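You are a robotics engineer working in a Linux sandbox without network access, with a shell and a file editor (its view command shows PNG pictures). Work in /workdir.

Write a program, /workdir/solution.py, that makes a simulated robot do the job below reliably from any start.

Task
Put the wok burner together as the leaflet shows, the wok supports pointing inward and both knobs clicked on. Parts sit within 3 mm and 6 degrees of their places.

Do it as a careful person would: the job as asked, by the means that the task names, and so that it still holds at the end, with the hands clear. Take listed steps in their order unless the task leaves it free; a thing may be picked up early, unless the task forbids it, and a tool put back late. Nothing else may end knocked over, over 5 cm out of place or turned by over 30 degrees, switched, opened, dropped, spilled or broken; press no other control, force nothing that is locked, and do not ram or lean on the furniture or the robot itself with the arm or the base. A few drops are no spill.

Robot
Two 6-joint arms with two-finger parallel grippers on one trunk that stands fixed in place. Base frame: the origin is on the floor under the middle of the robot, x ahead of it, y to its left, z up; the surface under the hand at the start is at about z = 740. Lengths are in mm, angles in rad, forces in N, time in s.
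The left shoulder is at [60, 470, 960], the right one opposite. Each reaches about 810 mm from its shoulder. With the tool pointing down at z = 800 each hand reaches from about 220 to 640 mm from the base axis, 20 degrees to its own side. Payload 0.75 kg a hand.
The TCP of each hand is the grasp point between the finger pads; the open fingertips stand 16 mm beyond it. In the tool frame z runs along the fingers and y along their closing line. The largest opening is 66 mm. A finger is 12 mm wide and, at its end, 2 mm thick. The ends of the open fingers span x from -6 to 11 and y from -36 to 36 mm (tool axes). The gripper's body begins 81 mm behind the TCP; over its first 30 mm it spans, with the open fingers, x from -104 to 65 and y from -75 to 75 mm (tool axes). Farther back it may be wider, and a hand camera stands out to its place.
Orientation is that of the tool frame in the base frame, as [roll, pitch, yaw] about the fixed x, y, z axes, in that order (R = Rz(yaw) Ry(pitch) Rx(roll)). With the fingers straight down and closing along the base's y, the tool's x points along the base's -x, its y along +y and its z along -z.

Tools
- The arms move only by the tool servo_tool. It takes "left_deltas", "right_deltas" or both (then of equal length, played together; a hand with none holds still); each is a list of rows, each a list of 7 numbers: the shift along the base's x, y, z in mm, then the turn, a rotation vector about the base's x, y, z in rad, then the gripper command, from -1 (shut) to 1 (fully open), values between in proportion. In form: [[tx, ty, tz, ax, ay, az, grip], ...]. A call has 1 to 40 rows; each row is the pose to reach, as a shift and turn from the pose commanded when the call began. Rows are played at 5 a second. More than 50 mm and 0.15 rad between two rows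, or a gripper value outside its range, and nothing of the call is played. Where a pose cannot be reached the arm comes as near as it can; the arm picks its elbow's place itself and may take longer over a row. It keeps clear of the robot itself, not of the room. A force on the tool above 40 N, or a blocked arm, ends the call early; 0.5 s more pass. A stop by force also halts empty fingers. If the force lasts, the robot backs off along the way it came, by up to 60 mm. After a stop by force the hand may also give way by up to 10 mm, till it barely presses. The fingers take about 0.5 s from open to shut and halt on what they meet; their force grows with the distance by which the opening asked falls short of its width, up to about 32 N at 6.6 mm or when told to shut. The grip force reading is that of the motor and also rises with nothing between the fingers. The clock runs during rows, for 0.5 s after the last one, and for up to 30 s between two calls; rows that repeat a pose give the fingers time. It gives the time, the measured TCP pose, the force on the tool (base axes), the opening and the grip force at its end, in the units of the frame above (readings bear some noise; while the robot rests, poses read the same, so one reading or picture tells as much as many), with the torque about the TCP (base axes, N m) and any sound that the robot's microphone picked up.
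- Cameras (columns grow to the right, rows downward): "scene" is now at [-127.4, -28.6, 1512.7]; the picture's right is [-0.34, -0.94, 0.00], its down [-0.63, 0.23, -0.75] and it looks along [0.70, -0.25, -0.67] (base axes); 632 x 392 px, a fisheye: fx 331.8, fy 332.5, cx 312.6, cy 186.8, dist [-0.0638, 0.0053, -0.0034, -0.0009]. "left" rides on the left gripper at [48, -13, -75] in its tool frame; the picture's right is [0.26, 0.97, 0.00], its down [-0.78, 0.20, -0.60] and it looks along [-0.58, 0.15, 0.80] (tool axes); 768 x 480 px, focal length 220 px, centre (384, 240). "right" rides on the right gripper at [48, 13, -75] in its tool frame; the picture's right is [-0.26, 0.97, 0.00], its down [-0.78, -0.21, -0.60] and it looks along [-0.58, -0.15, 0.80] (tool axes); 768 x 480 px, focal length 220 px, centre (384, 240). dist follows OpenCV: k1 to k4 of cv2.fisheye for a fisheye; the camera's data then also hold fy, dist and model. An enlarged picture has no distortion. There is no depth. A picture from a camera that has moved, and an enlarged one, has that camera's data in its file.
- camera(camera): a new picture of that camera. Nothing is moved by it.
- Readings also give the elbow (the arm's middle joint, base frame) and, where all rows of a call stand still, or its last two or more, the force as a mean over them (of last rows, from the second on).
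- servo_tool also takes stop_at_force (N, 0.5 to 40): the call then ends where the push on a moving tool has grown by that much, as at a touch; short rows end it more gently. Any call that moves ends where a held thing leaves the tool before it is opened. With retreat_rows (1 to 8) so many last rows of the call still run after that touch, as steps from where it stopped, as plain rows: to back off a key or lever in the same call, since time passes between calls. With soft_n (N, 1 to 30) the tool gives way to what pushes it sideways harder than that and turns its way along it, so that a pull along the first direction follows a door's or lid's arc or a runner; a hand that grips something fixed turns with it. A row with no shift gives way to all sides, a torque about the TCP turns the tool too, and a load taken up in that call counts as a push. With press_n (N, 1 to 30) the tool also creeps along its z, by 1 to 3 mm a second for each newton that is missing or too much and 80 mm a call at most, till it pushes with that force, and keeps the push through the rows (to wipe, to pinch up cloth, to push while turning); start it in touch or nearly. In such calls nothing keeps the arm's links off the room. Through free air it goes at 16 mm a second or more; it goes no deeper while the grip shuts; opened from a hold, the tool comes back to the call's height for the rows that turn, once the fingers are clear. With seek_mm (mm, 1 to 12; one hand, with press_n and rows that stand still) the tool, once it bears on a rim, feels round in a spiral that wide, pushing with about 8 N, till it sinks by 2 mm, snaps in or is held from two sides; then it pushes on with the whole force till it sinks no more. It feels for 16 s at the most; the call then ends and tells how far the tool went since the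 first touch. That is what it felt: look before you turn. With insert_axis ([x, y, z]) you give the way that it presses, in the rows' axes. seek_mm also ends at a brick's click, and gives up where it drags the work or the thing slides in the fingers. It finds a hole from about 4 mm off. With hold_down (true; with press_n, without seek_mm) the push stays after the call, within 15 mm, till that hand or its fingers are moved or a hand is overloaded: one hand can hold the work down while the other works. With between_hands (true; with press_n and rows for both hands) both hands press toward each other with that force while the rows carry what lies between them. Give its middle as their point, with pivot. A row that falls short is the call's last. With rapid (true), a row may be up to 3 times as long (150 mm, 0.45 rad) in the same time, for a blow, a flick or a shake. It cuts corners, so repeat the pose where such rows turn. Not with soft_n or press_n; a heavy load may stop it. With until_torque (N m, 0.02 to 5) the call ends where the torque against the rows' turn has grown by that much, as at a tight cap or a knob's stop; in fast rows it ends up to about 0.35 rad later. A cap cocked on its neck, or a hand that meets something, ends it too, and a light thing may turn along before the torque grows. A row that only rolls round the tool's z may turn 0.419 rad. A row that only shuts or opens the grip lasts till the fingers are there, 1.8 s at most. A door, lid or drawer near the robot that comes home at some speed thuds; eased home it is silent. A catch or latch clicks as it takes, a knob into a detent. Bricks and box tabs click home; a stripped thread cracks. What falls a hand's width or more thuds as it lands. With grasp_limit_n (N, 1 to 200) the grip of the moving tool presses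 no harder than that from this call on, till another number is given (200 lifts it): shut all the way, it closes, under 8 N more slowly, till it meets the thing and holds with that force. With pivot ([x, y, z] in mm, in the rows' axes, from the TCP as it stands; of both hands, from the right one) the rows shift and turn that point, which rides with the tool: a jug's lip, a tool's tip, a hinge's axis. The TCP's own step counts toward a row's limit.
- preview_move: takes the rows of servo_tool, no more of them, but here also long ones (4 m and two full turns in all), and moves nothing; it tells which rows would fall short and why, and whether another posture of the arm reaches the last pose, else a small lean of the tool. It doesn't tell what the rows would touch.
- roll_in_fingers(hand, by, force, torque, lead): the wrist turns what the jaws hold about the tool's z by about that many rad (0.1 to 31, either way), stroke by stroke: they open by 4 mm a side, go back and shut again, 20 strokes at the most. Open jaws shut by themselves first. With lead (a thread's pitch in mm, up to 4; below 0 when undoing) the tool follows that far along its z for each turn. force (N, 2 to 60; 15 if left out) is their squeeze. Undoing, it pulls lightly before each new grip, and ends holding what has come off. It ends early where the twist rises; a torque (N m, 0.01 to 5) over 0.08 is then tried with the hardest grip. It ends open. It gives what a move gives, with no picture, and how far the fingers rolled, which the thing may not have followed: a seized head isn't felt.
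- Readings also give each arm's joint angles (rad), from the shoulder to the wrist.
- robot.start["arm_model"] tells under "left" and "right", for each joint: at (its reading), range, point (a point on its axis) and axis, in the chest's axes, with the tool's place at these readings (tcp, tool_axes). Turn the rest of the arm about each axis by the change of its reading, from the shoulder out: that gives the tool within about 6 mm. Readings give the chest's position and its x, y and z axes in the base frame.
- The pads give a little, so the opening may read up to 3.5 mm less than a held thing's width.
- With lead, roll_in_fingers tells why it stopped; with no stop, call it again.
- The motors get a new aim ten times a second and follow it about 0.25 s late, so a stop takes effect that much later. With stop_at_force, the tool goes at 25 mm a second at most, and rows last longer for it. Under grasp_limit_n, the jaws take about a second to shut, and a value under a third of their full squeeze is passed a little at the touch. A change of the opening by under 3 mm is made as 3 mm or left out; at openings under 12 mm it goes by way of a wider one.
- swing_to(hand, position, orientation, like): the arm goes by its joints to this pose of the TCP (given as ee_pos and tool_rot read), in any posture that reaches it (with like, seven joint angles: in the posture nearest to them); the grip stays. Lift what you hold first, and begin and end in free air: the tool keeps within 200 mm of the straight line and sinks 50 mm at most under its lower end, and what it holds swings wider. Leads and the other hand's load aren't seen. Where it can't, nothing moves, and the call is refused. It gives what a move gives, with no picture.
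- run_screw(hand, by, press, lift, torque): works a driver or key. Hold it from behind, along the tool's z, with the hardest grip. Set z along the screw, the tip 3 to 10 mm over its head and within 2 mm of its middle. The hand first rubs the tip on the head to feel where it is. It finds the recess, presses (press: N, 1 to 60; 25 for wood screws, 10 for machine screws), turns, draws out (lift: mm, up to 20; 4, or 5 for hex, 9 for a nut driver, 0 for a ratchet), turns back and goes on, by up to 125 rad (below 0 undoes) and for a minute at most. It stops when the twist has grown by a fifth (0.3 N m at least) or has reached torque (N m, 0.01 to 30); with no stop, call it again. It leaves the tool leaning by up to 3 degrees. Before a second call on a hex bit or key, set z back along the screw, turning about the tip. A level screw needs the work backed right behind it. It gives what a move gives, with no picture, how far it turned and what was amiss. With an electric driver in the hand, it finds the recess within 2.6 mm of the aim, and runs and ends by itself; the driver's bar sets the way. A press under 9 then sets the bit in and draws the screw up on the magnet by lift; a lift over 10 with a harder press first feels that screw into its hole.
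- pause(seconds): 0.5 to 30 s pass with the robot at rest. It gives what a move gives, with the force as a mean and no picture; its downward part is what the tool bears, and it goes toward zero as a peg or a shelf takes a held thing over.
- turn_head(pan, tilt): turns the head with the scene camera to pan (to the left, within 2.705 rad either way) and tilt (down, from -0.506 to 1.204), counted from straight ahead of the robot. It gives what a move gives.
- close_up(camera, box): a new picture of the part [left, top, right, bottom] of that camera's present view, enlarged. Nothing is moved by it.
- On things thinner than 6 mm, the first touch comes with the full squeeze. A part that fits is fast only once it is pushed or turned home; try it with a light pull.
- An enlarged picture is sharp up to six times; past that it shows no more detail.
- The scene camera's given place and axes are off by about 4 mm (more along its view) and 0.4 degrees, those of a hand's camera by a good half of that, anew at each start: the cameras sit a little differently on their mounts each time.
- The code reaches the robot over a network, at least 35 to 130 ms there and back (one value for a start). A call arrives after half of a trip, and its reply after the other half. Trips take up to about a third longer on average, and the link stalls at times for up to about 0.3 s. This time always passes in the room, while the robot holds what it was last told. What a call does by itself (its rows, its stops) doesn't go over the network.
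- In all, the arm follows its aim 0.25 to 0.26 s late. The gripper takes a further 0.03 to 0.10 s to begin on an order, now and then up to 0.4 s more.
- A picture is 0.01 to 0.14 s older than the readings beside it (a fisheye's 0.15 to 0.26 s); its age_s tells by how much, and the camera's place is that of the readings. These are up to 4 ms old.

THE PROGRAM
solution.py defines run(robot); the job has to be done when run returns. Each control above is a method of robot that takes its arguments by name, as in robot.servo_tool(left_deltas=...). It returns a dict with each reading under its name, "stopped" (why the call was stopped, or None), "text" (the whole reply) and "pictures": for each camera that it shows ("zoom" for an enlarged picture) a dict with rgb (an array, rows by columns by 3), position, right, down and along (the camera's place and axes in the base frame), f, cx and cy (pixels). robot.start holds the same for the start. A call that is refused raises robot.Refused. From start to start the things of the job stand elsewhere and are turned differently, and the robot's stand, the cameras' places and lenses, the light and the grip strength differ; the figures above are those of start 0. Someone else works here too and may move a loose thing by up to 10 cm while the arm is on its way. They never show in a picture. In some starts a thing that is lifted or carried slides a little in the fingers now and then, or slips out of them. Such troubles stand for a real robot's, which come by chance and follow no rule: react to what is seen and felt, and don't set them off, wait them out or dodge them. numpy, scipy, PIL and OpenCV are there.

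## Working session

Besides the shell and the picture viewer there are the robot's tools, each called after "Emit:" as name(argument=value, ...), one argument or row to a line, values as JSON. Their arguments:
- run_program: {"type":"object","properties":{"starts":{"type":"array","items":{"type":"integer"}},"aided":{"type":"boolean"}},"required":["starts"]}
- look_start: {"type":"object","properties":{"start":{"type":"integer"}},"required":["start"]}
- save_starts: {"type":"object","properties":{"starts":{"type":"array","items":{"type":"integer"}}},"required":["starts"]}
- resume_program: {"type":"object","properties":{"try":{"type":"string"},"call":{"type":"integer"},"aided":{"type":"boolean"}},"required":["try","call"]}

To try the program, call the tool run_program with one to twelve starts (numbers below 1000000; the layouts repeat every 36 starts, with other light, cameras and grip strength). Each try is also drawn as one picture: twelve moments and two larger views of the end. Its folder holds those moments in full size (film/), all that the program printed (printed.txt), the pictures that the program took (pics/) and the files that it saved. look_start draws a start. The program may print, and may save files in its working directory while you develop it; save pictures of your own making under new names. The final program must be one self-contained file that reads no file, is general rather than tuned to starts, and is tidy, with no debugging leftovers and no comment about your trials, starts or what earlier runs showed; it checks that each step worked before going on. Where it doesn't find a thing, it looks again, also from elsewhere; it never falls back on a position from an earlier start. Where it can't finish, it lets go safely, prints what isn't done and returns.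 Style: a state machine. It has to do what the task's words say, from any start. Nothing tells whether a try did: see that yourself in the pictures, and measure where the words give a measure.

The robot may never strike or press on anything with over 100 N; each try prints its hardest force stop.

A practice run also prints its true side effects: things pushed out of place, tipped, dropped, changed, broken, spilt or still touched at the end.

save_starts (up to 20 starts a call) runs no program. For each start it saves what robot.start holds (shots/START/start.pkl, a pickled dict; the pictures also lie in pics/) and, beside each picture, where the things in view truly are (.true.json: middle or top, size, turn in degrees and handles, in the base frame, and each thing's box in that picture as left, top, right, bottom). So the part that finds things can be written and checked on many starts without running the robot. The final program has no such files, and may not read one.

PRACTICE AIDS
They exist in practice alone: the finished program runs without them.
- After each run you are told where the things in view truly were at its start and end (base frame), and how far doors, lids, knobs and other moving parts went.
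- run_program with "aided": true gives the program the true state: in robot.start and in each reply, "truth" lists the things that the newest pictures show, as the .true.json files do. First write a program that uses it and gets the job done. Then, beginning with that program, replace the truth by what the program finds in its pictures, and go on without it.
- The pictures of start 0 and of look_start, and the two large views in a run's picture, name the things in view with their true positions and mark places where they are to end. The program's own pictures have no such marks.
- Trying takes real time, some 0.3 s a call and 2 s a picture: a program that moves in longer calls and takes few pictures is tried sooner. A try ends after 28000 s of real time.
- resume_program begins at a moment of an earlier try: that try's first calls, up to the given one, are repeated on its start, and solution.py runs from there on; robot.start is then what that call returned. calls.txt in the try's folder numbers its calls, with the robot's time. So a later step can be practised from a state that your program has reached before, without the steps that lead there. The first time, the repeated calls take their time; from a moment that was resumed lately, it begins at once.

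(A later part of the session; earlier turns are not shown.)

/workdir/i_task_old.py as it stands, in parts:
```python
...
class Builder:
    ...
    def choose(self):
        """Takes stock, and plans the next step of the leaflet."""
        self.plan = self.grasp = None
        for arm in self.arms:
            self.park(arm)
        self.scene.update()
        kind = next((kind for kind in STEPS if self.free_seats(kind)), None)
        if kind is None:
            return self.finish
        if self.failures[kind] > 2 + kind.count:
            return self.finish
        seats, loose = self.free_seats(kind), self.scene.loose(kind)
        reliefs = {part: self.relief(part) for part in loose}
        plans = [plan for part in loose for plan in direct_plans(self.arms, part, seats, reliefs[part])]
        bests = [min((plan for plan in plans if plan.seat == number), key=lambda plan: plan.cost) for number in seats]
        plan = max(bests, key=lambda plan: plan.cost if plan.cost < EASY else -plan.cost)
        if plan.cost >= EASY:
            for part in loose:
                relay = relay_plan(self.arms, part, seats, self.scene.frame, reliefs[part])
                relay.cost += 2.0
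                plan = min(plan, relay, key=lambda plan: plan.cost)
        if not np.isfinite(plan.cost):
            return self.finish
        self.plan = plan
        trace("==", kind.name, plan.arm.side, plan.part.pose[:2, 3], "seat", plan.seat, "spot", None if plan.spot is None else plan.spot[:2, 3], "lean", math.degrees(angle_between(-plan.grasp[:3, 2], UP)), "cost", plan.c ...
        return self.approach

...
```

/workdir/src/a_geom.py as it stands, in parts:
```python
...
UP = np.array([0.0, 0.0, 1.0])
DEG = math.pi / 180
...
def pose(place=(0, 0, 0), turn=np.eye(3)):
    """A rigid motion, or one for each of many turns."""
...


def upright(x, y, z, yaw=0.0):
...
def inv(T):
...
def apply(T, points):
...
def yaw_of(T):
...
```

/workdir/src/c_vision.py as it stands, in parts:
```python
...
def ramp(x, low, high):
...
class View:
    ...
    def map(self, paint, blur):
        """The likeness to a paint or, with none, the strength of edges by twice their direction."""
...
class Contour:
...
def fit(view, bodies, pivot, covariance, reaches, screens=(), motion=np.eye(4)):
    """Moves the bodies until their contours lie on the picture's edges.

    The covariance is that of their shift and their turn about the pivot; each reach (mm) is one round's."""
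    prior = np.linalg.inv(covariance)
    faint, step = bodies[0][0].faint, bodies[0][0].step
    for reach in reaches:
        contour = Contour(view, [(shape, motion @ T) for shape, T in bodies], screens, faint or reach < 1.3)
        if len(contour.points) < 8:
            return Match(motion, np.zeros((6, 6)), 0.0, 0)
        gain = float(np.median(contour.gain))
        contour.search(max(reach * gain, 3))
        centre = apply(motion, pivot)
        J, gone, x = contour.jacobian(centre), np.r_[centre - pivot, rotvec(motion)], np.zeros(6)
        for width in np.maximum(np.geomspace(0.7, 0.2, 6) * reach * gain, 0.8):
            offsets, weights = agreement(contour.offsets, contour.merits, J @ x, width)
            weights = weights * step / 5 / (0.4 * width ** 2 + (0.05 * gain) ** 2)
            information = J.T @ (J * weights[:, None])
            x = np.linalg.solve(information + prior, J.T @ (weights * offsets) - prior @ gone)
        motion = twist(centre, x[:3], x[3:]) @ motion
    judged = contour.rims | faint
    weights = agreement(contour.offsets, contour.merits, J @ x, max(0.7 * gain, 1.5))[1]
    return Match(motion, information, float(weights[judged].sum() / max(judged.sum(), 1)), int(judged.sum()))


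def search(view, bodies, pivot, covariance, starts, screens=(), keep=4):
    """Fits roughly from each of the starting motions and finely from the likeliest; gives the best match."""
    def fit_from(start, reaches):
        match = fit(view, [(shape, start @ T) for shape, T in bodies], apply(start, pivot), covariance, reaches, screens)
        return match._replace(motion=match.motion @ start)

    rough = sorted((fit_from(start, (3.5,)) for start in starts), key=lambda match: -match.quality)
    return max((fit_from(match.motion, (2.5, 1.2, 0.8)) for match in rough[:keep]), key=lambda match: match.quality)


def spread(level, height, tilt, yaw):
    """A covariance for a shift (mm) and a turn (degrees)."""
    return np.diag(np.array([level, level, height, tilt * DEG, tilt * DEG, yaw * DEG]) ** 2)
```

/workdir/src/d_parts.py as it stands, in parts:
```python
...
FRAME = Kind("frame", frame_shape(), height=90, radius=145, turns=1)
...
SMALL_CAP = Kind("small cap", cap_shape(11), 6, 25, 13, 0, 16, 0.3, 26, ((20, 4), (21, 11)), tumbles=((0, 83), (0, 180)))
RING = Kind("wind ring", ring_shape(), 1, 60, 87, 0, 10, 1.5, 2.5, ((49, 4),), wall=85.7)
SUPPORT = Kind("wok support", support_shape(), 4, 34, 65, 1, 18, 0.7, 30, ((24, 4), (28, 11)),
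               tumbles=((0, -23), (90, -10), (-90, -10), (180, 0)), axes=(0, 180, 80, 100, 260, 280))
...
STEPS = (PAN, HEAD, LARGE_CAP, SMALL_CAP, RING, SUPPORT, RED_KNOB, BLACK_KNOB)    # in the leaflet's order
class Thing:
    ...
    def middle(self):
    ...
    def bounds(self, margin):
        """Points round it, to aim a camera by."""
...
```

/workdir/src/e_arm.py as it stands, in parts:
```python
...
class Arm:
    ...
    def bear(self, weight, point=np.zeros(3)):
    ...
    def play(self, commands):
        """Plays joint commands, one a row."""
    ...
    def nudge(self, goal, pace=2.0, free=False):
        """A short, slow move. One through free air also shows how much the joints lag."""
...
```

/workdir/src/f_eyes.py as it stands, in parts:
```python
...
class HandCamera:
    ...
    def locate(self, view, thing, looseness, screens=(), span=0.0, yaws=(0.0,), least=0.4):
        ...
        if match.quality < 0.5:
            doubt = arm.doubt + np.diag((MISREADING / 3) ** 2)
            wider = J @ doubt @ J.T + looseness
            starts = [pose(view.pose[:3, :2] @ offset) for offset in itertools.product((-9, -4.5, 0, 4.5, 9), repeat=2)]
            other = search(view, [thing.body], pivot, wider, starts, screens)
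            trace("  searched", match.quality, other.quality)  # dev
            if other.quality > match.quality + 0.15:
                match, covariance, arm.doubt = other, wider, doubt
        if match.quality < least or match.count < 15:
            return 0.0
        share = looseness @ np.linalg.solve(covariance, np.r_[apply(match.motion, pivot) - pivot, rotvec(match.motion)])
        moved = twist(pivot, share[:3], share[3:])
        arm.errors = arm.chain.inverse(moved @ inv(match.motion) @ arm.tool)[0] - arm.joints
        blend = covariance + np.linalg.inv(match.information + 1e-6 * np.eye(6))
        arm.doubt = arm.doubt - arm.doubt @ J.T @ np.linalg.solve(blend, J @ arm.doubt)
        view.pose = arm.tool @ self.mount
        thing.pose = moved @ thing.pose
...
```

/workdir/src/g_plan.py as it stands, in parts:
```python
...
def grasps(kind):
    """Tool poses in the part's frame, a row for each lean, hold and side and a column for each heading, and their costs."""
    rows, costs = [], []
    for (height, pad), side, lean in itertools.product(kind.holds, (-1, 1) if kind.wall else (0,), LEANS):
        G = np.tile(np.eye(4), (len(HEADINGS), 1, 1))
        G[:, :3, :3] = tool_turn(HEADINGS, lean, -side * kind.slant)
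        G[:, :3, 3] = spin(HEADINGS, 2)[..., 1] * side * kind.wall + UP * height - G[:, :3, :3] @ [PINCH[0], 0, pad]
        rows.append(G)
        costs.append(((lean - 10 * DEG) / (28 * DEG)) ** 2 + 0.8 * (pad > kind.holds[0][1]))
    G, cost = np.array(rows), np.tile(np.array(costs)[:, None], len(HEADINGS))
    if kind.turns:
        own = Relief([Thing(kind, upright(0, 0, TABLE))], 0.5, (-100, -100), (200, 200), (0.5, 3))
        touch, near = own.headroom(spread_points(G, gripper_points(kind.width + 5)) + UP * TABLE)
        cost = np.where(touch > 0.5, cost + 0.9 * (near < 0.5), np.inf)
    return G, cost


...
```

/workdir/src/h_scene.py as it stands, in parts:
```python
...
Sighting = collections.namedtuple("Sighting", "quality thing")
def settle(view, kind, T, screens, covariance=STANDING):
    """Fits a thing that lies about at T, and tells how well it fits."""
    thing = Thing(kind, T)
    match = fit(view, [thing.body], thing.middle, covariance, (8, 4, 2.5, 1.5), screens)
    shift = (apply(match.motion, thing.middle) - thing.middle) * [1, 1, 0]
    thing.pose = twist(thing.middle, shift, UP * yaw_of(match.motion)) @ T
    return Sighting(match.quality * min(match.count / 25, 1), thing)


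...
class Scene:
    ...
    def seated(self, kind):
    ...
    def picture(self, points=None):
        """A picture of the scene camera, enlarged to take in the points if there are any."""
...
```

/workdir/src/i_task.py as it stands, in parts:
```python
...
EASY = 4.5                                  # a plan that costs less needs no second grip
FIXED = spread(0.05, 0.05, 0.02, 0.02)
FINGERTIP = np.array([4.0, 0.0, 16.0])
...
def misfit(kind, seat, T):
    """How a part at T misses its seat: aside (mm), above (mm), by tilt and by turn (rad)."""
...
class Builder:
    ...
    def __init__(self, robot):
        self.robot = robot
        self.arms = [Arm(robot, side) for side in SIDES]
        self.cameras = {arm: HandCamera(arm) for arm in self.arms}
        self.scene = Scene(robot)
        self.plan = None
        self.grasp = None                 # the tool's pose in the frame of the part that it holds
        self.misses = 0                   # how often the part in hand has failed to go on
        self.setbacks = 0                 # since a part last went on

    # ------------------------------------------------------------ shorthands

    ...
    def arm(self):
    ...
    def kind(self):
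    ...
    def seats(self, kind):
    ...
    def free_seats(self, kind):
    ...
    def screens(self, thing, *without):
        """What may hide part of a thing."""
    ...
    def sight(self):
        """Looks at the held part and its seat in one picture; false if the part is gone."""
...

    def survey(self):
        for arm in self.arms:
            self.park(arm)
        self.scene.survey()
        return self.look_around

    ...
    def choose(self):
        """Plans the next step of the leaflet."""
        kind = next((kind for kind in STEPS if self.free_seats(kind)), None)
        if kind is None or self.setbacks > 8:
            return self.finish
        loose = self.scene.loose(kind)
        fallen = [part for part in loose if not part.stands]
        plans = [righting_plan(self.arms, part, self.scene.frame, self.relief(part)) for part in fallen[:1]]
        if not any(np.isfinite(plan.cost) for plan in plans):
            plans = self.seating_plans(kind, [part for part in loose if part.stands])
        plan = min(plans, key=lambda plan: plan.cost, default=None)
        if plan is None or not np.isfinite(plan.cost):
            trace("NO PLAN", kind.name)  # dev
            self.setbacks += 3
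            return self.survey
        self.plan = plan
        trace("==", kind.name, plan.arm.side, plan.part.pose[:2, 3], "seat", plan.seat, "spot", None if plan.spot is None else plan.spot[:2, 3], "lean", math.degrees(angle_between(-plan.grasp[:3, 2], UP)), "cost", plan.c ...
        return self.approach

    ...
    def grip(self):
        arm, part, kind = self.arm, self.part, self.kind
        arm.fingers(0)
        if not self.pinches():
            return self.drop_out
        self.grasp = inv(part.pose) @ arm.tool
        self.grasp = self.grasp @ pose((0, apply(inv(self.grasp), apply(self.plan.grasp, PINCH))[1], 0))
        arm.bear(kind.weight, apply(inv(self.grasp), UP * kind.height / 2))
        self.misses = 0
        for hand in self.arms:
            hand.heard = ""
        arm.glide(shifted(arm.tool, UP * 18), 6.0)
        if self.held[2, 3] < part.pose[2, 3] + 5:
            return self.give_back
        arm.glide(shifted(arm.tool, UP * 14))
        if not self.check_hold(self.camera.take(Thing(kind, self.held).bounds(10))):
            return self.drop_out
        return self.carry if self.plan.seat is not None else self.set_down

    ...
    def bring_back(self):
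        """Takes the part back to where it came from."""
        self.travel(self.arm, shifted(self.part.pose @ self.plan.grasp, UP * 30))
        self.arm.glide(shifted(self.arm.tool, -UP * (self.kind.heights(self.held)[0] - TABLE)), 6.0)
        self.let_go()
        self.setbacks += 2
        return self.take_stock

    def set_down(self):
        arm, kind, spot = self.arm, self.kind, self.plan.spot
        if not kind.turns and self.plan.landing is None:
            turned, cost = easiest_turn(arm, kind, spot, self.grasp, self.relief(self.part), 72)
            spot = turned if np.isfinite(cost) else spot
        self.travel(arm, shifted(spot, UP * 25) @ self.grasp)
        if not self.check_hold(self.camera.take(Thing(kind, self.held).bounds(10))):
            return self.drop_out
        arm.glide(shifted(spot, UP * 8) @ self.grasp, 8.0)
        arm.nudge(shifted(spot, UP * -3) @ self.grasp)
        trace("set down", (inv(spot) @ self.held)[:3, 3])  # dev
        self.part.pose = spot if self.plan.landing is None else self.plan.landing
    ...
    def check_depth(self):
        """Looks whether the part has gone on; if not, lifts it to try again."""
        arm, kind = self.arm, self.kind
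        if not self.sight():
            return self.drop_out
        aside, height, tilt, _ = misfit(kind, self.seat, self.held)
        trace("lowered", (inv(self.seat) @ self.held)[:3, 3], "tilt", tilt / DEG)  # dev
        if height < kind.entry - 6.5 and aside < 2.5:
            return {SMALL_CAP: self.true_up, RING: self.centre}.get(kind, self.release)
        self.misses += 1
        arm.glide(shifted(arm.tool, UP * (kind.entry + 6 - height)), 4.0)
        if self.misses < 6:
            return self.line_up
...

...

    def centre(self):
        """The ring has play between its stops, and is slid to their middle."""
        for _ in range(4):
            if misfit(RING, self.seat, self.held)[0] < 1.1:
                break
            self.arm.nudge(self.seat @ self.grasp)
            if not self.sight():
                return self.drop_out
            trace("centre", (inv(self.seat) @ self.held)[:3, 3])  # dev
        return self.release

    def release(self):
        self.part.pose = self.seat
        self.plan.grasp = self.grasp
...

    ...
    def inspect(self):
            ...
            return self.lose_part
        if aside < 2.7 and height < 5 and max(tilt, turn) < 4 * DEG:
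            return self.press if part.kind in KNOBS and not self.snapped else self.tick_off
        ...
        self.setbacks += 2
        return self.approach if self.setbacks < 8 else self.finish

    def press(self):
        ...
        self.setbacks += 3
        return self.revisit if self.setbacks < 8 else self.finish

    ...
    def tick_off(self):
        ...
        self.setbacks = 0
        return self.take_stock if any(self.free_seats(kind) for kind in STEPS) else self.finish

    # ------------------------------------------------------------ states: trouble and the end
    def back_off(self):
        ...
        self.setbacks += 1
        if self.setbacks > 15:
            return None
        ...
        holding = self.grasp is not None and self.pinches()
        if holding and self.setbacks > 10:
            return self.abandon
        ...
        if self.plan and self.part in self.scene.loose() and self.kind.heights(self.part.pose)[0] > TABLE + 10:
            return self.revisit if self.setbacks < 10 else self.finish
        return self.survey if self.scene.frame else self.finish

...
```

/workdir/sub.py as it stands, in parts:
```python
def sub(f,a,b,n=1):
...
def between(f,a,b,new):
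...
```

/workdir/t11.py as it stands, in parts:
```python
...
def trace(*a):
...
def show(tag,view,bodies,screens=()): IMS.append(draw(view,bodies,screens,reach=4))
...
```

View /workdir/v/m.png

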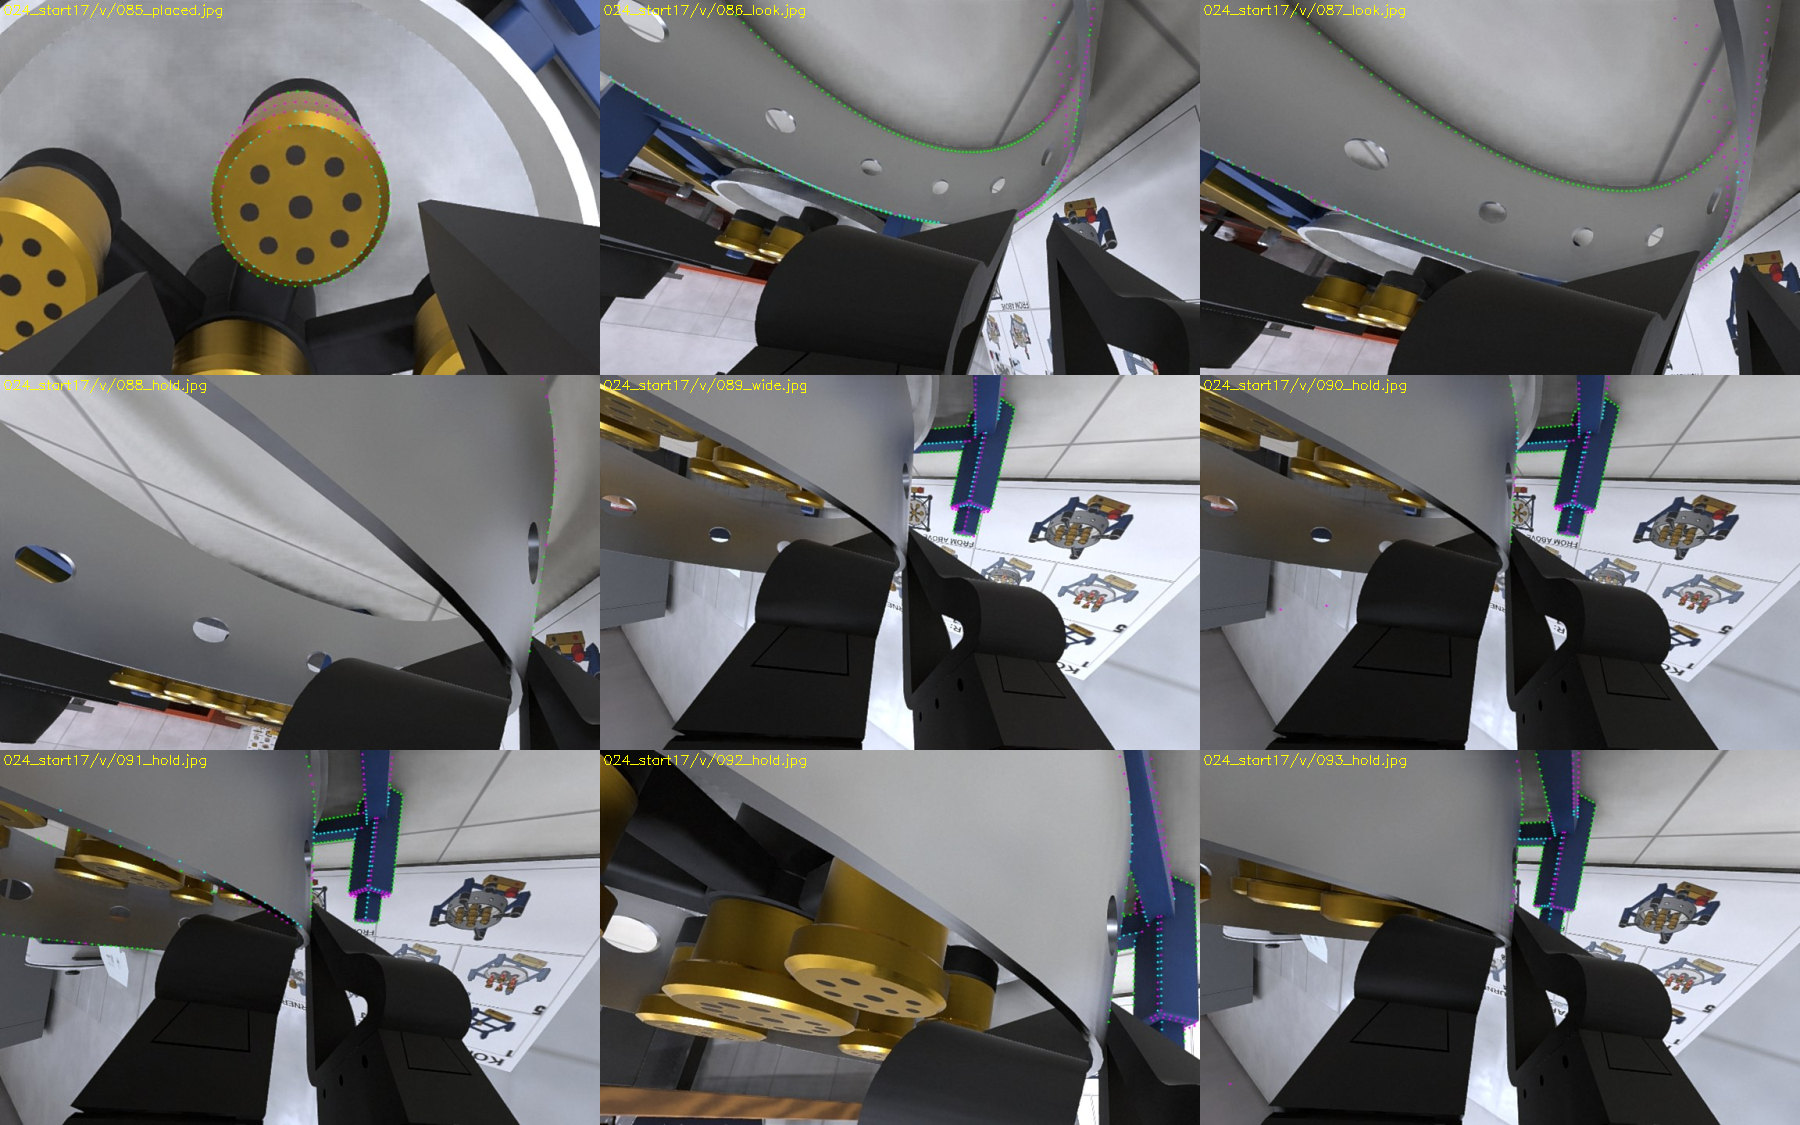

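```bash
cd /workdir && for f in runs/0{19,20,21,24}_*/trace.txt; do awk -v f=$f '/^==/{p=($2=="wind"); if(p){printf "\n%s %s lean %s:", substr(f,6,11), $4, $(NF-2)}; n=0} p&&/^look/{printf " L%s",$2} p&&/  hold/{n++; if(n<=2){s=$0; sub(/  hold /,"",s); gsub(/ +/," ",s); printf " | %s", s}} p&&/^lowered/{printf " v"} p&&/^centre/{printf " c"} p&&/^placed/{s=$0; gsub(/ +/," ",s); printf " %s", substr(s,8,22)}' $f; done | sed 's/gap //g; s/\[ /[/g'
```

```text
019_start1/ left lean 35.00: L0.83 L0.81 | 0.78 1.80 [-0.7 -1.1 -4.7] [-2. -0.1 0.6] #95 | 0.71 1.80 [-1.4 -0.8 -5.2] [-1.5 0.7 0.6] #97 v v 0.78 [2. 1. 0.8] [0. 0
020_start0/ left lean 35.00: L0.52 L0.55 | 0.84 2.00 [0.9 0. -4.2] [-0.8 0.5 -0.7] #89 | 0.82 2.00 [-0. -0.1 -0.3] [-0.1 0. -0. ] #91 v c c 0.85 [-1. 0.7 0.2] [-0
020_start11 left lean 30.00: L0.53 L0.55 | 0.70 2.00 [0.9 -1. -1.5] [-0.2 0.3 -0.7] #91 | 0.68 2.00 [-0.1 -0. -0.1] [-0.3 0. 0.1] #93 v c 0.83 [-0. 1.6 0.7] [0
020_start17 left lean 35.00: L0.81 L0.83 | 0.83 2.20 [-0.2 -1.7 -1.8] [-0.3 0.9 -0.8] #86 | 0.83 2.20 [-0.2 0. -0.3] [0. 0.2 -0. ] #88 v 0.81 [0.4 -0.1 1.1] [
020_start6/ left lean 35.00: L0.80 L0.82 | 0.85 1.90 [-0.3 -1.8 -3.8] [-0.4 2.2 -0.9] #107 | 0.78 2.10 [-0.5 0.6 0.3] [-0.2 0.1 0.4] #109 v c c c 0.84 [0.1 -0.3 0.4] [
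020_start7/ left lean 35.00: L0.74 L0.76 | 0.84 1.90 [-0.2 -1.2 -2. ] [-0. 0.9 -0.6] #93 | 0.88 2.20 [-0.4 -0. -0.4] [0. 0.3 -0. ] #95 v 0.76 [0.2 0.1 1.1] [0
020_start9/ left lean 15.00: L0.84 L0.85 | 0.64 1.90 [0.9 1.3 -2.8] [1.6 -1.8 -0.3] #89 | 0.60 1.90 [0.2 0.1 -0.3] [-0. 0.1 0.1] #91 v c 0.92 [1.3 -0.5 -0.3] 
021_start13 left lean 40.00: L0.64 L0.67 | 0.57 2.10 [2.8 2.1 -0.8] [0.6 -0.4 1.6] #89 | 0.76 2.10 [-1.2 -0.7 0.5] [0.1 -0.1 -0.8] #90
021_start13 right lean 55.00: L0.81 L0.90 | 0.76 3.00 [5.9 -1.3 -2.9] [-2.1 -0.9 -2.9] #93 | 0.81 2.70 [-0.7 0.5 1.9] [0.5 0.6 0.1] #95 v v v v v v v v
021_start13 right lean 10.00: L0.86 L0.84 | 0.81 1.80 [-1. -1.8 -2.5] [-0.1 2.1 -1. ] #122 | 0.81 1.80 [-0.2 -0. -0.1] [0. 0.2 -0. ] #124 v 0.85 [1. 0.3 0.6] [-0.
024_start1/ left lean 35.00: L0.60 L0.61 | 0.78 2.20 [1.5 0.1 -0.9] [0. 0.5 -1. ] #86 | 0.66 2.20 [0.1 -0.2 0.1] [-0.1 -0.1 -0. ] #88 v c c c 0.82 [0.3 0.3 0.6] [-0
024_start10 left lean 35.00: L0.60 L0.64 | 0.80 2.00 [0.2 -3.3 -3.1] [-1.1 2. -1.7] #88 | 0.85 2.20 [-0.3 0.2 -0.5] [0.1 0.3 0.1] #90 v 0.82 [0.3 -0.5 0.4] [
024_start12 left lean 10.00: L0.76 L0.81 | 0.67 2.00 [-0.3 1.1 -1.1] [1.1 0. -0.2] #97
024_start12 left lean 10.00: L0.84 L0.85 | 0.83 2.00 [-1.4 1.8 -2.5] [1.6 -0.2 -0.9] #103 | 0.81 2.00 [-0. 0.1 -0.1] [0.2 -0. -0. ] #105 v 0.95 [0.2 -0.8 0.6] [
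024_start14 left lean 10.00: L0.77 L0.76 | 0.70 1.90 [1.2 -3.3 -5.2] [-1.9 1.7 -1.9] #98 | 0.82 1.90 [-0.1 -0.3 -0.1] [-0.2 0.1 -0. ] #100 v c c 0.86 [1. -0.1 0.4] [-
024_start15 left lean 10.00: L0.76 L0.79 | 0.78 1.90 [3.5 2.6 -3.5] [2.1 -0.5 1.9] #83 | 0.84 1.90 [0. 0. -0.1] [0.1 -0.1 -0. ] #84
024_start15 right lean 10.00: L0.81 L0.86 | 0.81 1.90 [1.8 -1.2 -3.1] [0. -1.9 0.7] #87 | 0.83 1.90 [0.1 0. -0.1] [-0. -0. -0.] #89 v c c c 0.97 [-0.3 0.4 0.1] [
024_start16 left lean 40.00: L0.58 L0.59 | 0.68 1.90 [0. 0.4 -3.3] [-0.7 1.1 0.7] #104 | 0.62 1.90 [-1.6 -0.2 -0.1] [-0.3 0.3 -0.1] #106 v
024_start16 left lean 40.00: L0.00
024_start16 left lean 40.00: L0.73 L0.70 | 0.79 2.20 [0.1 -0.4 -0.8] [-0. 0.5 -0.1] #120 | 0.57 2.20 [-0. 2.8 -1.3] [1.5 0.3 0.9] #122 v c c c c 0.57 [2.1 0.8 -0.1] [
024_start17 left lean 40.00: L0.61 L0.55 | 0.80 2.20 [-5.2 11.4 12.7] [18.1 8.9 1.5] #88 | 0.79 2.50 [-2.1 -2.4 8.2] [-9. 1.3 -2.6] #90 v
024_start5/ left lean 20.00: L0.73 L0.78 | 0.83 1.90 [1.6 -2.5 -4.5] [-2. 0.9 -1.6] #95 | 0.82 1.90 [-0.1 -0.2 -0.1] [-0.1 0.1 0. ] #97 v c c 0.86 [0.1 0.6 0.8] [0.
```

View /workdir/runs/024_start17/v/086_look.jpg

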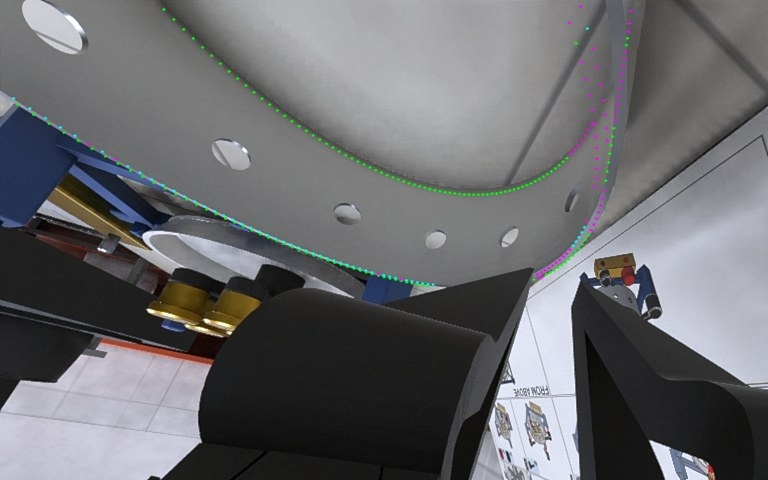

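```bash
cd /workdir && for f in runs/024_*/trace.txt; do awk -v f=$f '/^==/{p=($2=="wok"); if(p){printf "\n%s %s seat %s lean %s:", substr(f,10,7), $4, $(NF-6), $(NF-2)}; n=0} p&&/^line up/{t=$NF} p&&/  hold/{h=$0; sub(/.*\] \[/,"[",h)} p&&/^lowered/{s=$0; gsub(/ +/," ",s); printf " turn %s %s %s",t,substr(s,9),h} p&&/^placed/{s=$0; gsub(/ +/," ",s); printf " P %s", substr(s,8)}' $f; done | sed 's/\[ /[/g' | grep " P "; grep -n -B3 -A25 "== wind ring" runs/024_start16/trace.txt | sed -n 1,50p | cut -c1-150
```

```text
start1/ right seat 0 lean 20.00: turn 0.11 [0.2 -0.3 -0.8] tilt 0.61 [0.   0.2 -0.1] #102 P 0.86 [0. -0.5 0.3] [-0.2 -0.4 -0.7] #103
start1/ right seat 3 lean 15.00: turn 0.30 [-0.9 -0. 3.7] tilt 0.82 [0.5 -0.4 -0.2] #112 P 0.89 [-0.8 -0.1 3.1] [1.2 -0.8 -0.3] #113
start1/ left seat 1 lean 10.00: turn 0.00 [-0.6 0.3 -0. ] tilt 0.10 [-0.1 -0.  -0. ] #120 P 0.81 [-0.5 0.4 0.2] [0. -0. -0.1] #121
start1/ right seat 2 lean 10.00: turn 0.05 [-0.8 -0.2 -0.4] tilt 0.16 [0.1 0.  0.1] #132 P 0.81 [-0.6 -0.3 0.1] [0.1 -0. 0. ] #133
start10 right seat 0 lean 35.00: turn 0.14 [0.3 -0.3 0.3] tilt 0.06 [-0.   0.1 -0.1] #100 P 0.87 [0.1 -0.3 -0.2] [0.1 0.5 -0.4] #101
start10 right seat 3 lean 15.00: turn 0.11 [-0.3 -0.5 -1. ] tilt 0.52 [0.1 -0.4  0.1] #108 P 0.87 [-0.4 -0.4 -1.2] [-0.1 -0.3 -0.4] #109
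start10 left seat 1 lean 10.00: turn 0.35 [0.2 0.2 -0.9] tilt 0.12 [0.  -0.1 -0. ] #116 P 0.95 [0.3 0.3 -0.9] [-0.1 -0. 0.2] #117
start10 right seat 2 lean 10.00: turn 0.05 [-0.9 0.2 0.1] tilt 0.34 [0.1 -0.4  0.1] #128 P 0.78 [-0.8 0. 0.2] [-0.2 -0.2 0.1] #129
start12 right seat 3 lean 25.00: turn 0.20 [-0.1 0.6 -0.8] tilt 0.45 [-0.   0.1 -0.8] #115 P 0.91 [0. 0.6 -1.1] [0. 0.1 -3.8] #116
start12 left seat 0 lean 20.00: turn 0.42 [0.2 -0.6 0.2] tilt 0.14 [-0.1  0.  -0.2] #123 P 0.86 [0.3 -0.3 -0.7] [-0.2 -0. 0.5] #124
start12 right seat 1 lean 30.00: turn 0.04 [0.4 -0.3 -0.3] tilt 0.29 [0.1  0.  -0.1] #133 P 0.90 [0.4 -0.3 -0.8] [-0.3 -0.2 -0.8] #134
start12 right seat 2 lean 5.00: turn 0.14 [0. -0.3 0.1] tilt 0.22 [-0.3 -0.5  0.3] #145 P 0.86 [0.1 -0.2 0.2] [-0. -0.1 0.2] #146
start14 left seat 0 lean 25.00: turn 0.47 [-0.2 0.9 1. ] tilt 0.49 [0.2 -0.1  0.1] #112 P 0.80 [-0.3 0.5 -0.6] [-0.7 0.3 -0.4] #113
start14 right seat 2 lean 5.00: turn 0.03 [0.1 -0.2 -0.3] tilt 0.11 [-0.1 -0.1  0.2] #120 P 0.90 [0.2 -0.2 -0.6] [0. -0.2 0.2] #121
start14 right seat 3 lean 15.00: turn 0.03 [-0.8 0.9 0.7] tilt 0.17 [0.  0.1 0. ] #128 P 0.80 [-0. 0.2 1.6] [-0.5 -0.3 0.2] #129
start14 left seat 1 lean 0.00: turn 0.15 [-0.1 0.4 0.4] tilt 0.09 [-0.  -0.1 -0.1] #137 P 0.85 [0.1 0.3 0.2] [-0. -0.2 -0.3] #138
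start15 right seat 0 lean 25.00: turn 0.06 [0.7 -0.7 -0.1] tilt 3.13 [-0.8 -3.2 -0.6] #102 P 0.86 [0.5 -0.5 -0.5] [0.1 -0.1 -0.1] #103
start15 right seat 1 lean 10.00: turn 0.05 [0.6 -0.5 -0.2] tilt 0.17 [0.2  0.1 -0.1] #111 P 0.79 [0.4 -0.5 0.2] [-0.2 0.3 -0.4] #112
start15 right seat 3 lean 10.00: turn 0.02 [-0.6 0.2 -0.4] tilt 0.06 [0.  0. -0.] #123 P 0.80 [-0.6 0.1 0. ] [0.1 -0. -0. ] #124
start15 right seat 2 lean 10.00: turn 0.48 [-0.8 -0.2 0.2] tilt 0.37 [-0.   0.1  0. ] #135 P 0.75 [0.1 -0.3 0.9] [-0.1 -0.6 0.4] #136
start16 right seat 3 lean 20.00: turn 0.08 [0.2 0.2 -0.6] tilt 0.04 [0.1 0.1 0. ] #138 P 0.84 [0.1 0.1 -0.3] [0.3 -0.3 -0.4] #139
start16 right seat 2 lean 30.00: turn 0.20 [0.4 -0.6 -0.3] tilt 0.16 [-0.  -0.   0.5] #146 P 0.84 [0.4 -0.4 -0.3] [0.1 0. 0.1] #147
start16 left seat 1 lean 15.00: turn 0.44 [-0.9 0. -0.4] tilt 0.28 [0.2 0.2 0.1] #154 P 0.81 [-0.7 -0.2 -0.4] [0. 0.1 0.3] #155
start16 right seat 0 lean 45.00: turn 0.20 [-0.2 0.3 -0.5] tilt 0.58 [-0.  -0.6  0.5] #167 P 0.83 [0.8 0.3 0.2] [-0. -0.9 -0.1] #168
start5/ right seat 0 lean 25.00: turn 0.14 [3.2 0. 0.9] tilt 1.85 [1.1 -1.3  0.3] #109 turn 0.28 [2.3 0.1 2.9] tilt 0.88 [0.1 -0.2 -0. ] #112 P 0.82 [1.6 0.3 -1.5] [0. 0.4 -0.3] #113
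start5/ left seat 1 lean 5.00: turn 0.04 [-0.5 -0.5 -0.6] tilt 0.17 [-0.1  0.  -0.1] #120 P 0.97 [-0.4 -0.5 -0.6] [-0.1 0. 0.3] #121
start5/ right seat 2 lean 0.00: turn 0.07 [-0.6 -0.2 -0.2] tilt 0.10 [0. -0.  0.] #128 P 0.95 [-0.5 -0.3 -0.3] [0.1 -0. 0. ] #129
start5/ right seat 3 lean 15.00: turn 0.16 [0. 0.7 -0.4] tilt 0.24 [0.  0.1 0. ] #140 P 0.87 [0.2 0.8 -1.3] [-0.1 0.1 -0. ] #141
429-  assembly 0.85 [  7.6  23.3 -41.9  -4.2  52.1 -60.4]
430-placed 0.69 [0.1 0.5 0. ] [ 0.1 -0.1 -0. ] #101
431-roll call [49.3 49.8 59.4 81.  55.3 52.8 66.2 94.7]
432:== wind ring left [575.6 160.4] seat 0 spot None lean 40.00 cost 4.14
433-look 0.58 [-0.3  0.1  0. ] [ 3.2  0.5 42.9] [ 39.    1.7  -0.3 -48.7  60.2   6.7] #102
434-look 0.59 [-0.  0. -0.] [ 0.9  0.4 26.6] [ 38.9   3.3  -3.3 -49.7  60.1   2.3] #103
435-at grasp [-0.  -0.6  0.2]
436-  hold 0.68 gap 1.90 [ 0.   0.4 -3.3] [-0.7  1.1  0.7] #104
437-carry cost 0.18
438-  assembly 0.76 [ 34.6  -3.6  -0.5 -47.5  68.3   4.8] #105
439-  assembly 0.75 [ 33.9  -4.8   1.  -45.1  67.1   3.3]
440-  hold 0.62 gap 1.90 [-1.6 -0.2 -0.1] [-0.3  0.3 -0.1] #106
441-line up [-4.5 -1.2 29.7] tilt 0.28 turn 0.00
442-  assembly 0.70 [ 34.7  -6.    3.  -45.5  66.8   3.4]
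443-  hold 0.64 gap 1.90 [0.3 1.7 6. ] [-3.2 -0.7  2.7] #107
444-line up [ 1.7  4.1 14.9] tilt 2.90 turn 0.00
445-  assembly 0.72 [ 33.8  -5.9   2.6 -44.7  66.    3.7]
446-  hold 0.60 gap 1.90 [ 0.1  1.1 -0.8] [0.5 0.3 0.4] #108
447-line up [ 1.7  0.9 14.4] tilt 0.38 turn 0.00
448-  assembly 0.72 [ 33.7  -5.7   2.9 -44.4  65.7   3.5]
449-  hold 0.58 gap 1.90 [ 0.1 -0.3  0.1] [-0.  -0.2 -0.2] #109
450-line up [ 1.4  0.6 13.4] tilt 0.28 turn 0.00
451-lower 3 [-0.6 -0.1  8.7]
452-lower 1.68 [-0.9  0.1  6.7]
453-  assembly 0.71 [ 33.5  -5.9   2.8 -44.2  66.5   3.3]
454-  hold 0.45 gap 1.90 [-0.5 -1.1 -0.3] [-0.3 -0.3 -0.5] #110
455-lowered [-1.1 -1.2  6.3] tilt 0.27
456-  assembly 0.74 [ 33.5  -6.4   3.5 -44.2  65.7   3.5]
457-  hold 0.48 gap 2.20 [ 0.3 -0.3  1.7] [ 0.1 -0.8 -0.2] #111
--
463-  hold 0.77 gap 1.90 [-0.1 -0.1 -1.4] [ 0.1  1.1 -0. ] #113
464-set down [-6.3 -6.3 12.9]
465-roll call [49.2 48.8 58.2 47.7 52.7 51.9 64.6 94.5]
466:== wind ring left [540.6 150.4] seat 0 spot None lean 40.00 cost 4.18
467-  searched 0.47 0.52
468-look 0.00 [0. 0. 0.] [-0.4  0.8 42.1] [ 33.4  -5.7   3.8 -44.1  65.    3.4] #114
469-LOST
470-  sighting wind ring 0.37 [ 771.8 -182.6  770.3] [0. 0. 1.] False
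471-  sighting wok support 0.97 [ 723.6 -420.3  757. ] [0. 0. 1.] True
472-  sighting wok support 0.97 [ 477.7 -511.7  757. ] [0. 0. 1.] True
473-  sighting wok support 0.20 [ 902.  -618.8  757. ] [0. 0. 1.] True
474-  sighting wok support 0.35 [ 891.9 -635.8  757. ] [0. 0. 1.] True
475-  sighting black knob 0.32 [ 553.5 -645.5  751. ] [0. 0. 1.] True
476-  sighting wok support 0.25 [ 950.8 -641.   757. ] [0. 0. 1.] True
477-  sighting wok support 0.35 [ 521.8 -644.9  757. ] [0. 0. 1.] True
478-  sighting black knob 0.26 [ 509.4 -631.2  751. ] [0. 0. 1.] True
479-  sighting wok support 0.35 [ 867.8 -620.5  757. ] [0. 0. 1.] True
480-  sighting wok support 0.25 [ 319.  -642.4  757. ] [0. 0. 1.] False #115
481-  sighting wind ring 0.51 [561.6 143.8 770.3] [0. 0. 1.] True
482-  sighting wok support 0.98 [746.  304.9 757. ] [0. 0. 1.] True
```

```bash
cd /workdir && grep -n "setbacks" src/i_task.py && cat > ed.py <<'EOF'
from sub import *
sub('src/g_plan.py','''        costs.append(((lean - 10 * DEG) / (28 * DEG)) ** 2 + 0.8 * (pad > kind.holds[0][1]))
''','''        unseen = 6 * ramp(lean, 20 * DEG, 40 * DEG) ** 2 * (kind is RING)      # leaning brings the camera down to its rim
        costs.append(((lean - 10 * DEG) / (28 * DEG)) ** 2 + 0.8 * (pad > kind.holds[0][1]) + unseen)
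''')
sub('src/c_vision.py','''float(weights[judged].sum() / max(judged.sum(), 1))''','''float(weights[judged].sum() / max(judged.sum(), 22))''')
between('src/c_vision.py','''    rough = sorted((fit_from''','def spread(','''    def judged(match):
        return match._replace(quality=match.quality * min(match.count / usual, 1))     # a pose that hides itself proves little

    rough = [fit_from(start, (3.5,)) for start in starts]
    usual = max(0.7 * np.median([match.count for match in rough]), 1)
    likeliest = sorted(map(judged, rough), key=lambda match: -match.quality)[:keep]
    return max((judged(fit_from(match.motion, (2.5, 1.2, 0.8))) for match in likeliest), key=lambda match: match.quality)


''')
sub('src/h_scene.py','Sighting(match.quality * min(match.count / 25, 1), thing)','Sighting(match.quality, thing)')
sub('src/f_eyes.py','if match.quality < least or match.count < 15:','if match.quality < least:')
sub('src/h_scene.py','''    def survey(self):''','''    def twists(self, parts):
        """By what angle the scene camera shows each part that is on the frame turned from its believed pose."""
        view = self.picture(self.frame.bounds(0))
        frame = settle(view, FRAME, self.frame.pose, self.screens(self.frame)).thing
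        view.pose = self.frame.pose @ inv(frame.pose) @ view.pose
        matches = [fit(view, [part.body], part.pose[:3, 3], spread(1.5, 1, 0.5, 5), (6, 3, 1.5), self.screens(part)) for part in parts]
        trace("twists", np.array([(*part.middle[:2], match.quality * 100, (yaw_of(match.motion @ part.pose)) / DEG) for part, match in zip(parts, matches)]).ravel())  # dev
        show("review", view, [(part.kind.shape, match.motion @ part.pose) for part, match in zip(parts, matches)], self.screens(*parts))  # dev
        return [yaw_of(match.motion) if match.quality > 0.3 else 0.0 for match in matches]

    def survey(self):''')
T='src/i_task.py'
sub(T,'''FIXED = spread''','''PATIENCE = 12                               # so many setbacks in a row, and the job is given up
FIXED = spread''')
sub(T,'''        self.setbacks = 0                 # since a part last went on
''','''        self.setbacks = 0                 # since a part last went on
        self.reviews = 0
''')
sub(T,'''        if kind is None or self.setbacks > 8:
            return self.finish
''','''        if kind is None:
            return self.review
        if self.setbacks > PATIENCE:
            return self.finish
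''')
sub(T,'''        arm.bear(kind.weight, apply(inv(self.grasp), UP * kind.height / 2))
''','''        if self.plan.seat is not None and not self.snapped_on and max(misfit(kind, self.seat, self.held)[:2]) < 3.5:
            return self.centre
        arm.bear(kind.weight, apply(inv(self.grasp), UP * kind.height / 2))
'''.replace(' and not self.snapped_on',''))
between(T,'    def centre(self):','    def release(self):','''    def centre(self):
        """Moves a part that has play on its seat to the middle of that play."""
        for _ in range(4):
            aside, _, _, turn = misfit(self.kind, self.seat, self.held)
            if aside < (1.1 if self.kind is RING else 2.0) and turn < 1.2 * DEG:
                break
            self.arm.nudge(self.seat @ self.grasp)
            if not self.sight():
                return self.drop_out
            trace("centre", (inv(self.seat) @ self.held)[:3, 3], yaw_of(inv(self.seat) @ self.held) / DEG)  # dev
        return self.release

''')
sub(T,'{SMALL_CAP: self.true_up, RING: self.centre}','{SMALL_CAP: self.true_up, RING: self.centre, SUPPORT: self.centre}')
sub(T,'''        if aside < 2.7 and height < 5 and max(tilt, turn) < 4 * DEG:''','''        if aside < 2.7 and height < 5 and tilt < 4 * DEG and turn < (3 if self.setbacks < 6 else 5) * DEG:''')
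sub(T,'return self.approach if self.setbacks < 8 else self.finish','return self.approach if self.setbacks <= PATIENCE else self.finish')
sub(T,'return self.revisit if self.setbacks < 8 else self.finish','return self.revisit if self.setbacks <= PATIENCE else self.finish')
sub(T,'''        return self.take_stock if any(self.free_seats(kind) for kind in STEPS) else self.finish
''','''        return self.take_stock

    def review(self):
        """Looks at the finished burner. A support that has been brushed and turned is gone back to."""
        supports, self.reviews = self.scene.seated(SUPPORT), self.reviews + 1
        for part, angle in zip(supports, self.scene.twists(supports)):
            turn = misfit(SUPPORT, self.seats(SUPPORT)[part.seat], part.pose @ upright(0, 0, 0, angle))[3]
            if turn > 3.3 * DEG and self.reviews < 6:
                self.plan = dataclasses.replace(self.plan, part=part, seat=part.seat)
                part.seat = None
                return self.revisit
        return self.finish
''')
sub(T,'if self.setbacks > 15:','if self.setbacks > PATIENCE + 7:')
sub(T,'if holding and self.setbacks > 10:','if holding and self.setbacks > PATIENCE + 2:')
sub(T,'return self.revisit if self.setbacks < 10 else self.finish','return self.revisit if self.setbacks <= PATIENCE else self.finish')
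EOF
python3 ed.py && ./build.sh dev && time python3 t13.py 17 16 13 0
```

```text
54:        self.setbacks = 0                 # since a part last went on
115:        return [*bests, *(dataclasses.replace(plan, cost=plan.cost + 2 + self.setbacks) for plan in relays)]
252:        if kind is None or self.setbacks > 8:
262:            self.setbacks += 3
286:                self.setbacks += 0.5
341:        self.setbacks += 1
355:        self.setbacks += 1
368:        self.setbacks += 2
376:        self.setbacks += 2
391:        self.setbacks += 0.5
533:        self.setbacks += 2
534:        return self.approach if self.setbacks < 8 else self.finish
556:        self.setbacks += 3
557:        return self.revisit if self.setbacks < 8 else self.finish
565:        self.setbacks = 0
572:        self.setbacks += 1
573:        if self.setbacks > 15:
579:        if holding and self.setbacks > 10:
587:            return self.carry if self.plan.seat is not None and self.setbacks < 5 else self.put_aside
591:            return self.revisit if self.setbacks < 10 else self.finish
2146 solution.py
17 [ 406. -145.] 16 ring/l10:2.0@474,108m1.62>298,55(5s) supp/l5:4.3@453,324m1.19>306,55(6s) knob/l10:2.7@260,320m0.76>286,55(6s)
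16 [506. -95.] 16 head/l10:3.9@394,150m1.42>326,5(4s) ring/l10:2.3@578,155m1.73>358,105(4s) supp/l40:8.3@748,299m1.79>366,25(5s)
13 [556. -95.] 16 head/l10:4.9@480,120m1.70>376,25(3s) ring/l55:19.2@649,122m1.76 supp/l5:4.0@443,333m1.15>376,25(9s) supp/r45:15.4@736,-532m1.74>416,-235(5s) supp/r50:8.0@416,-235m1.25
0 [456. -95.] 16 head/l10:3.9@332,133m1.32>316,45(4s) supp/l25:5.5@681,249m1.74>316,5(5s)
real	2m1.288s
user	2m0.385s
sys	0m1.574s
```

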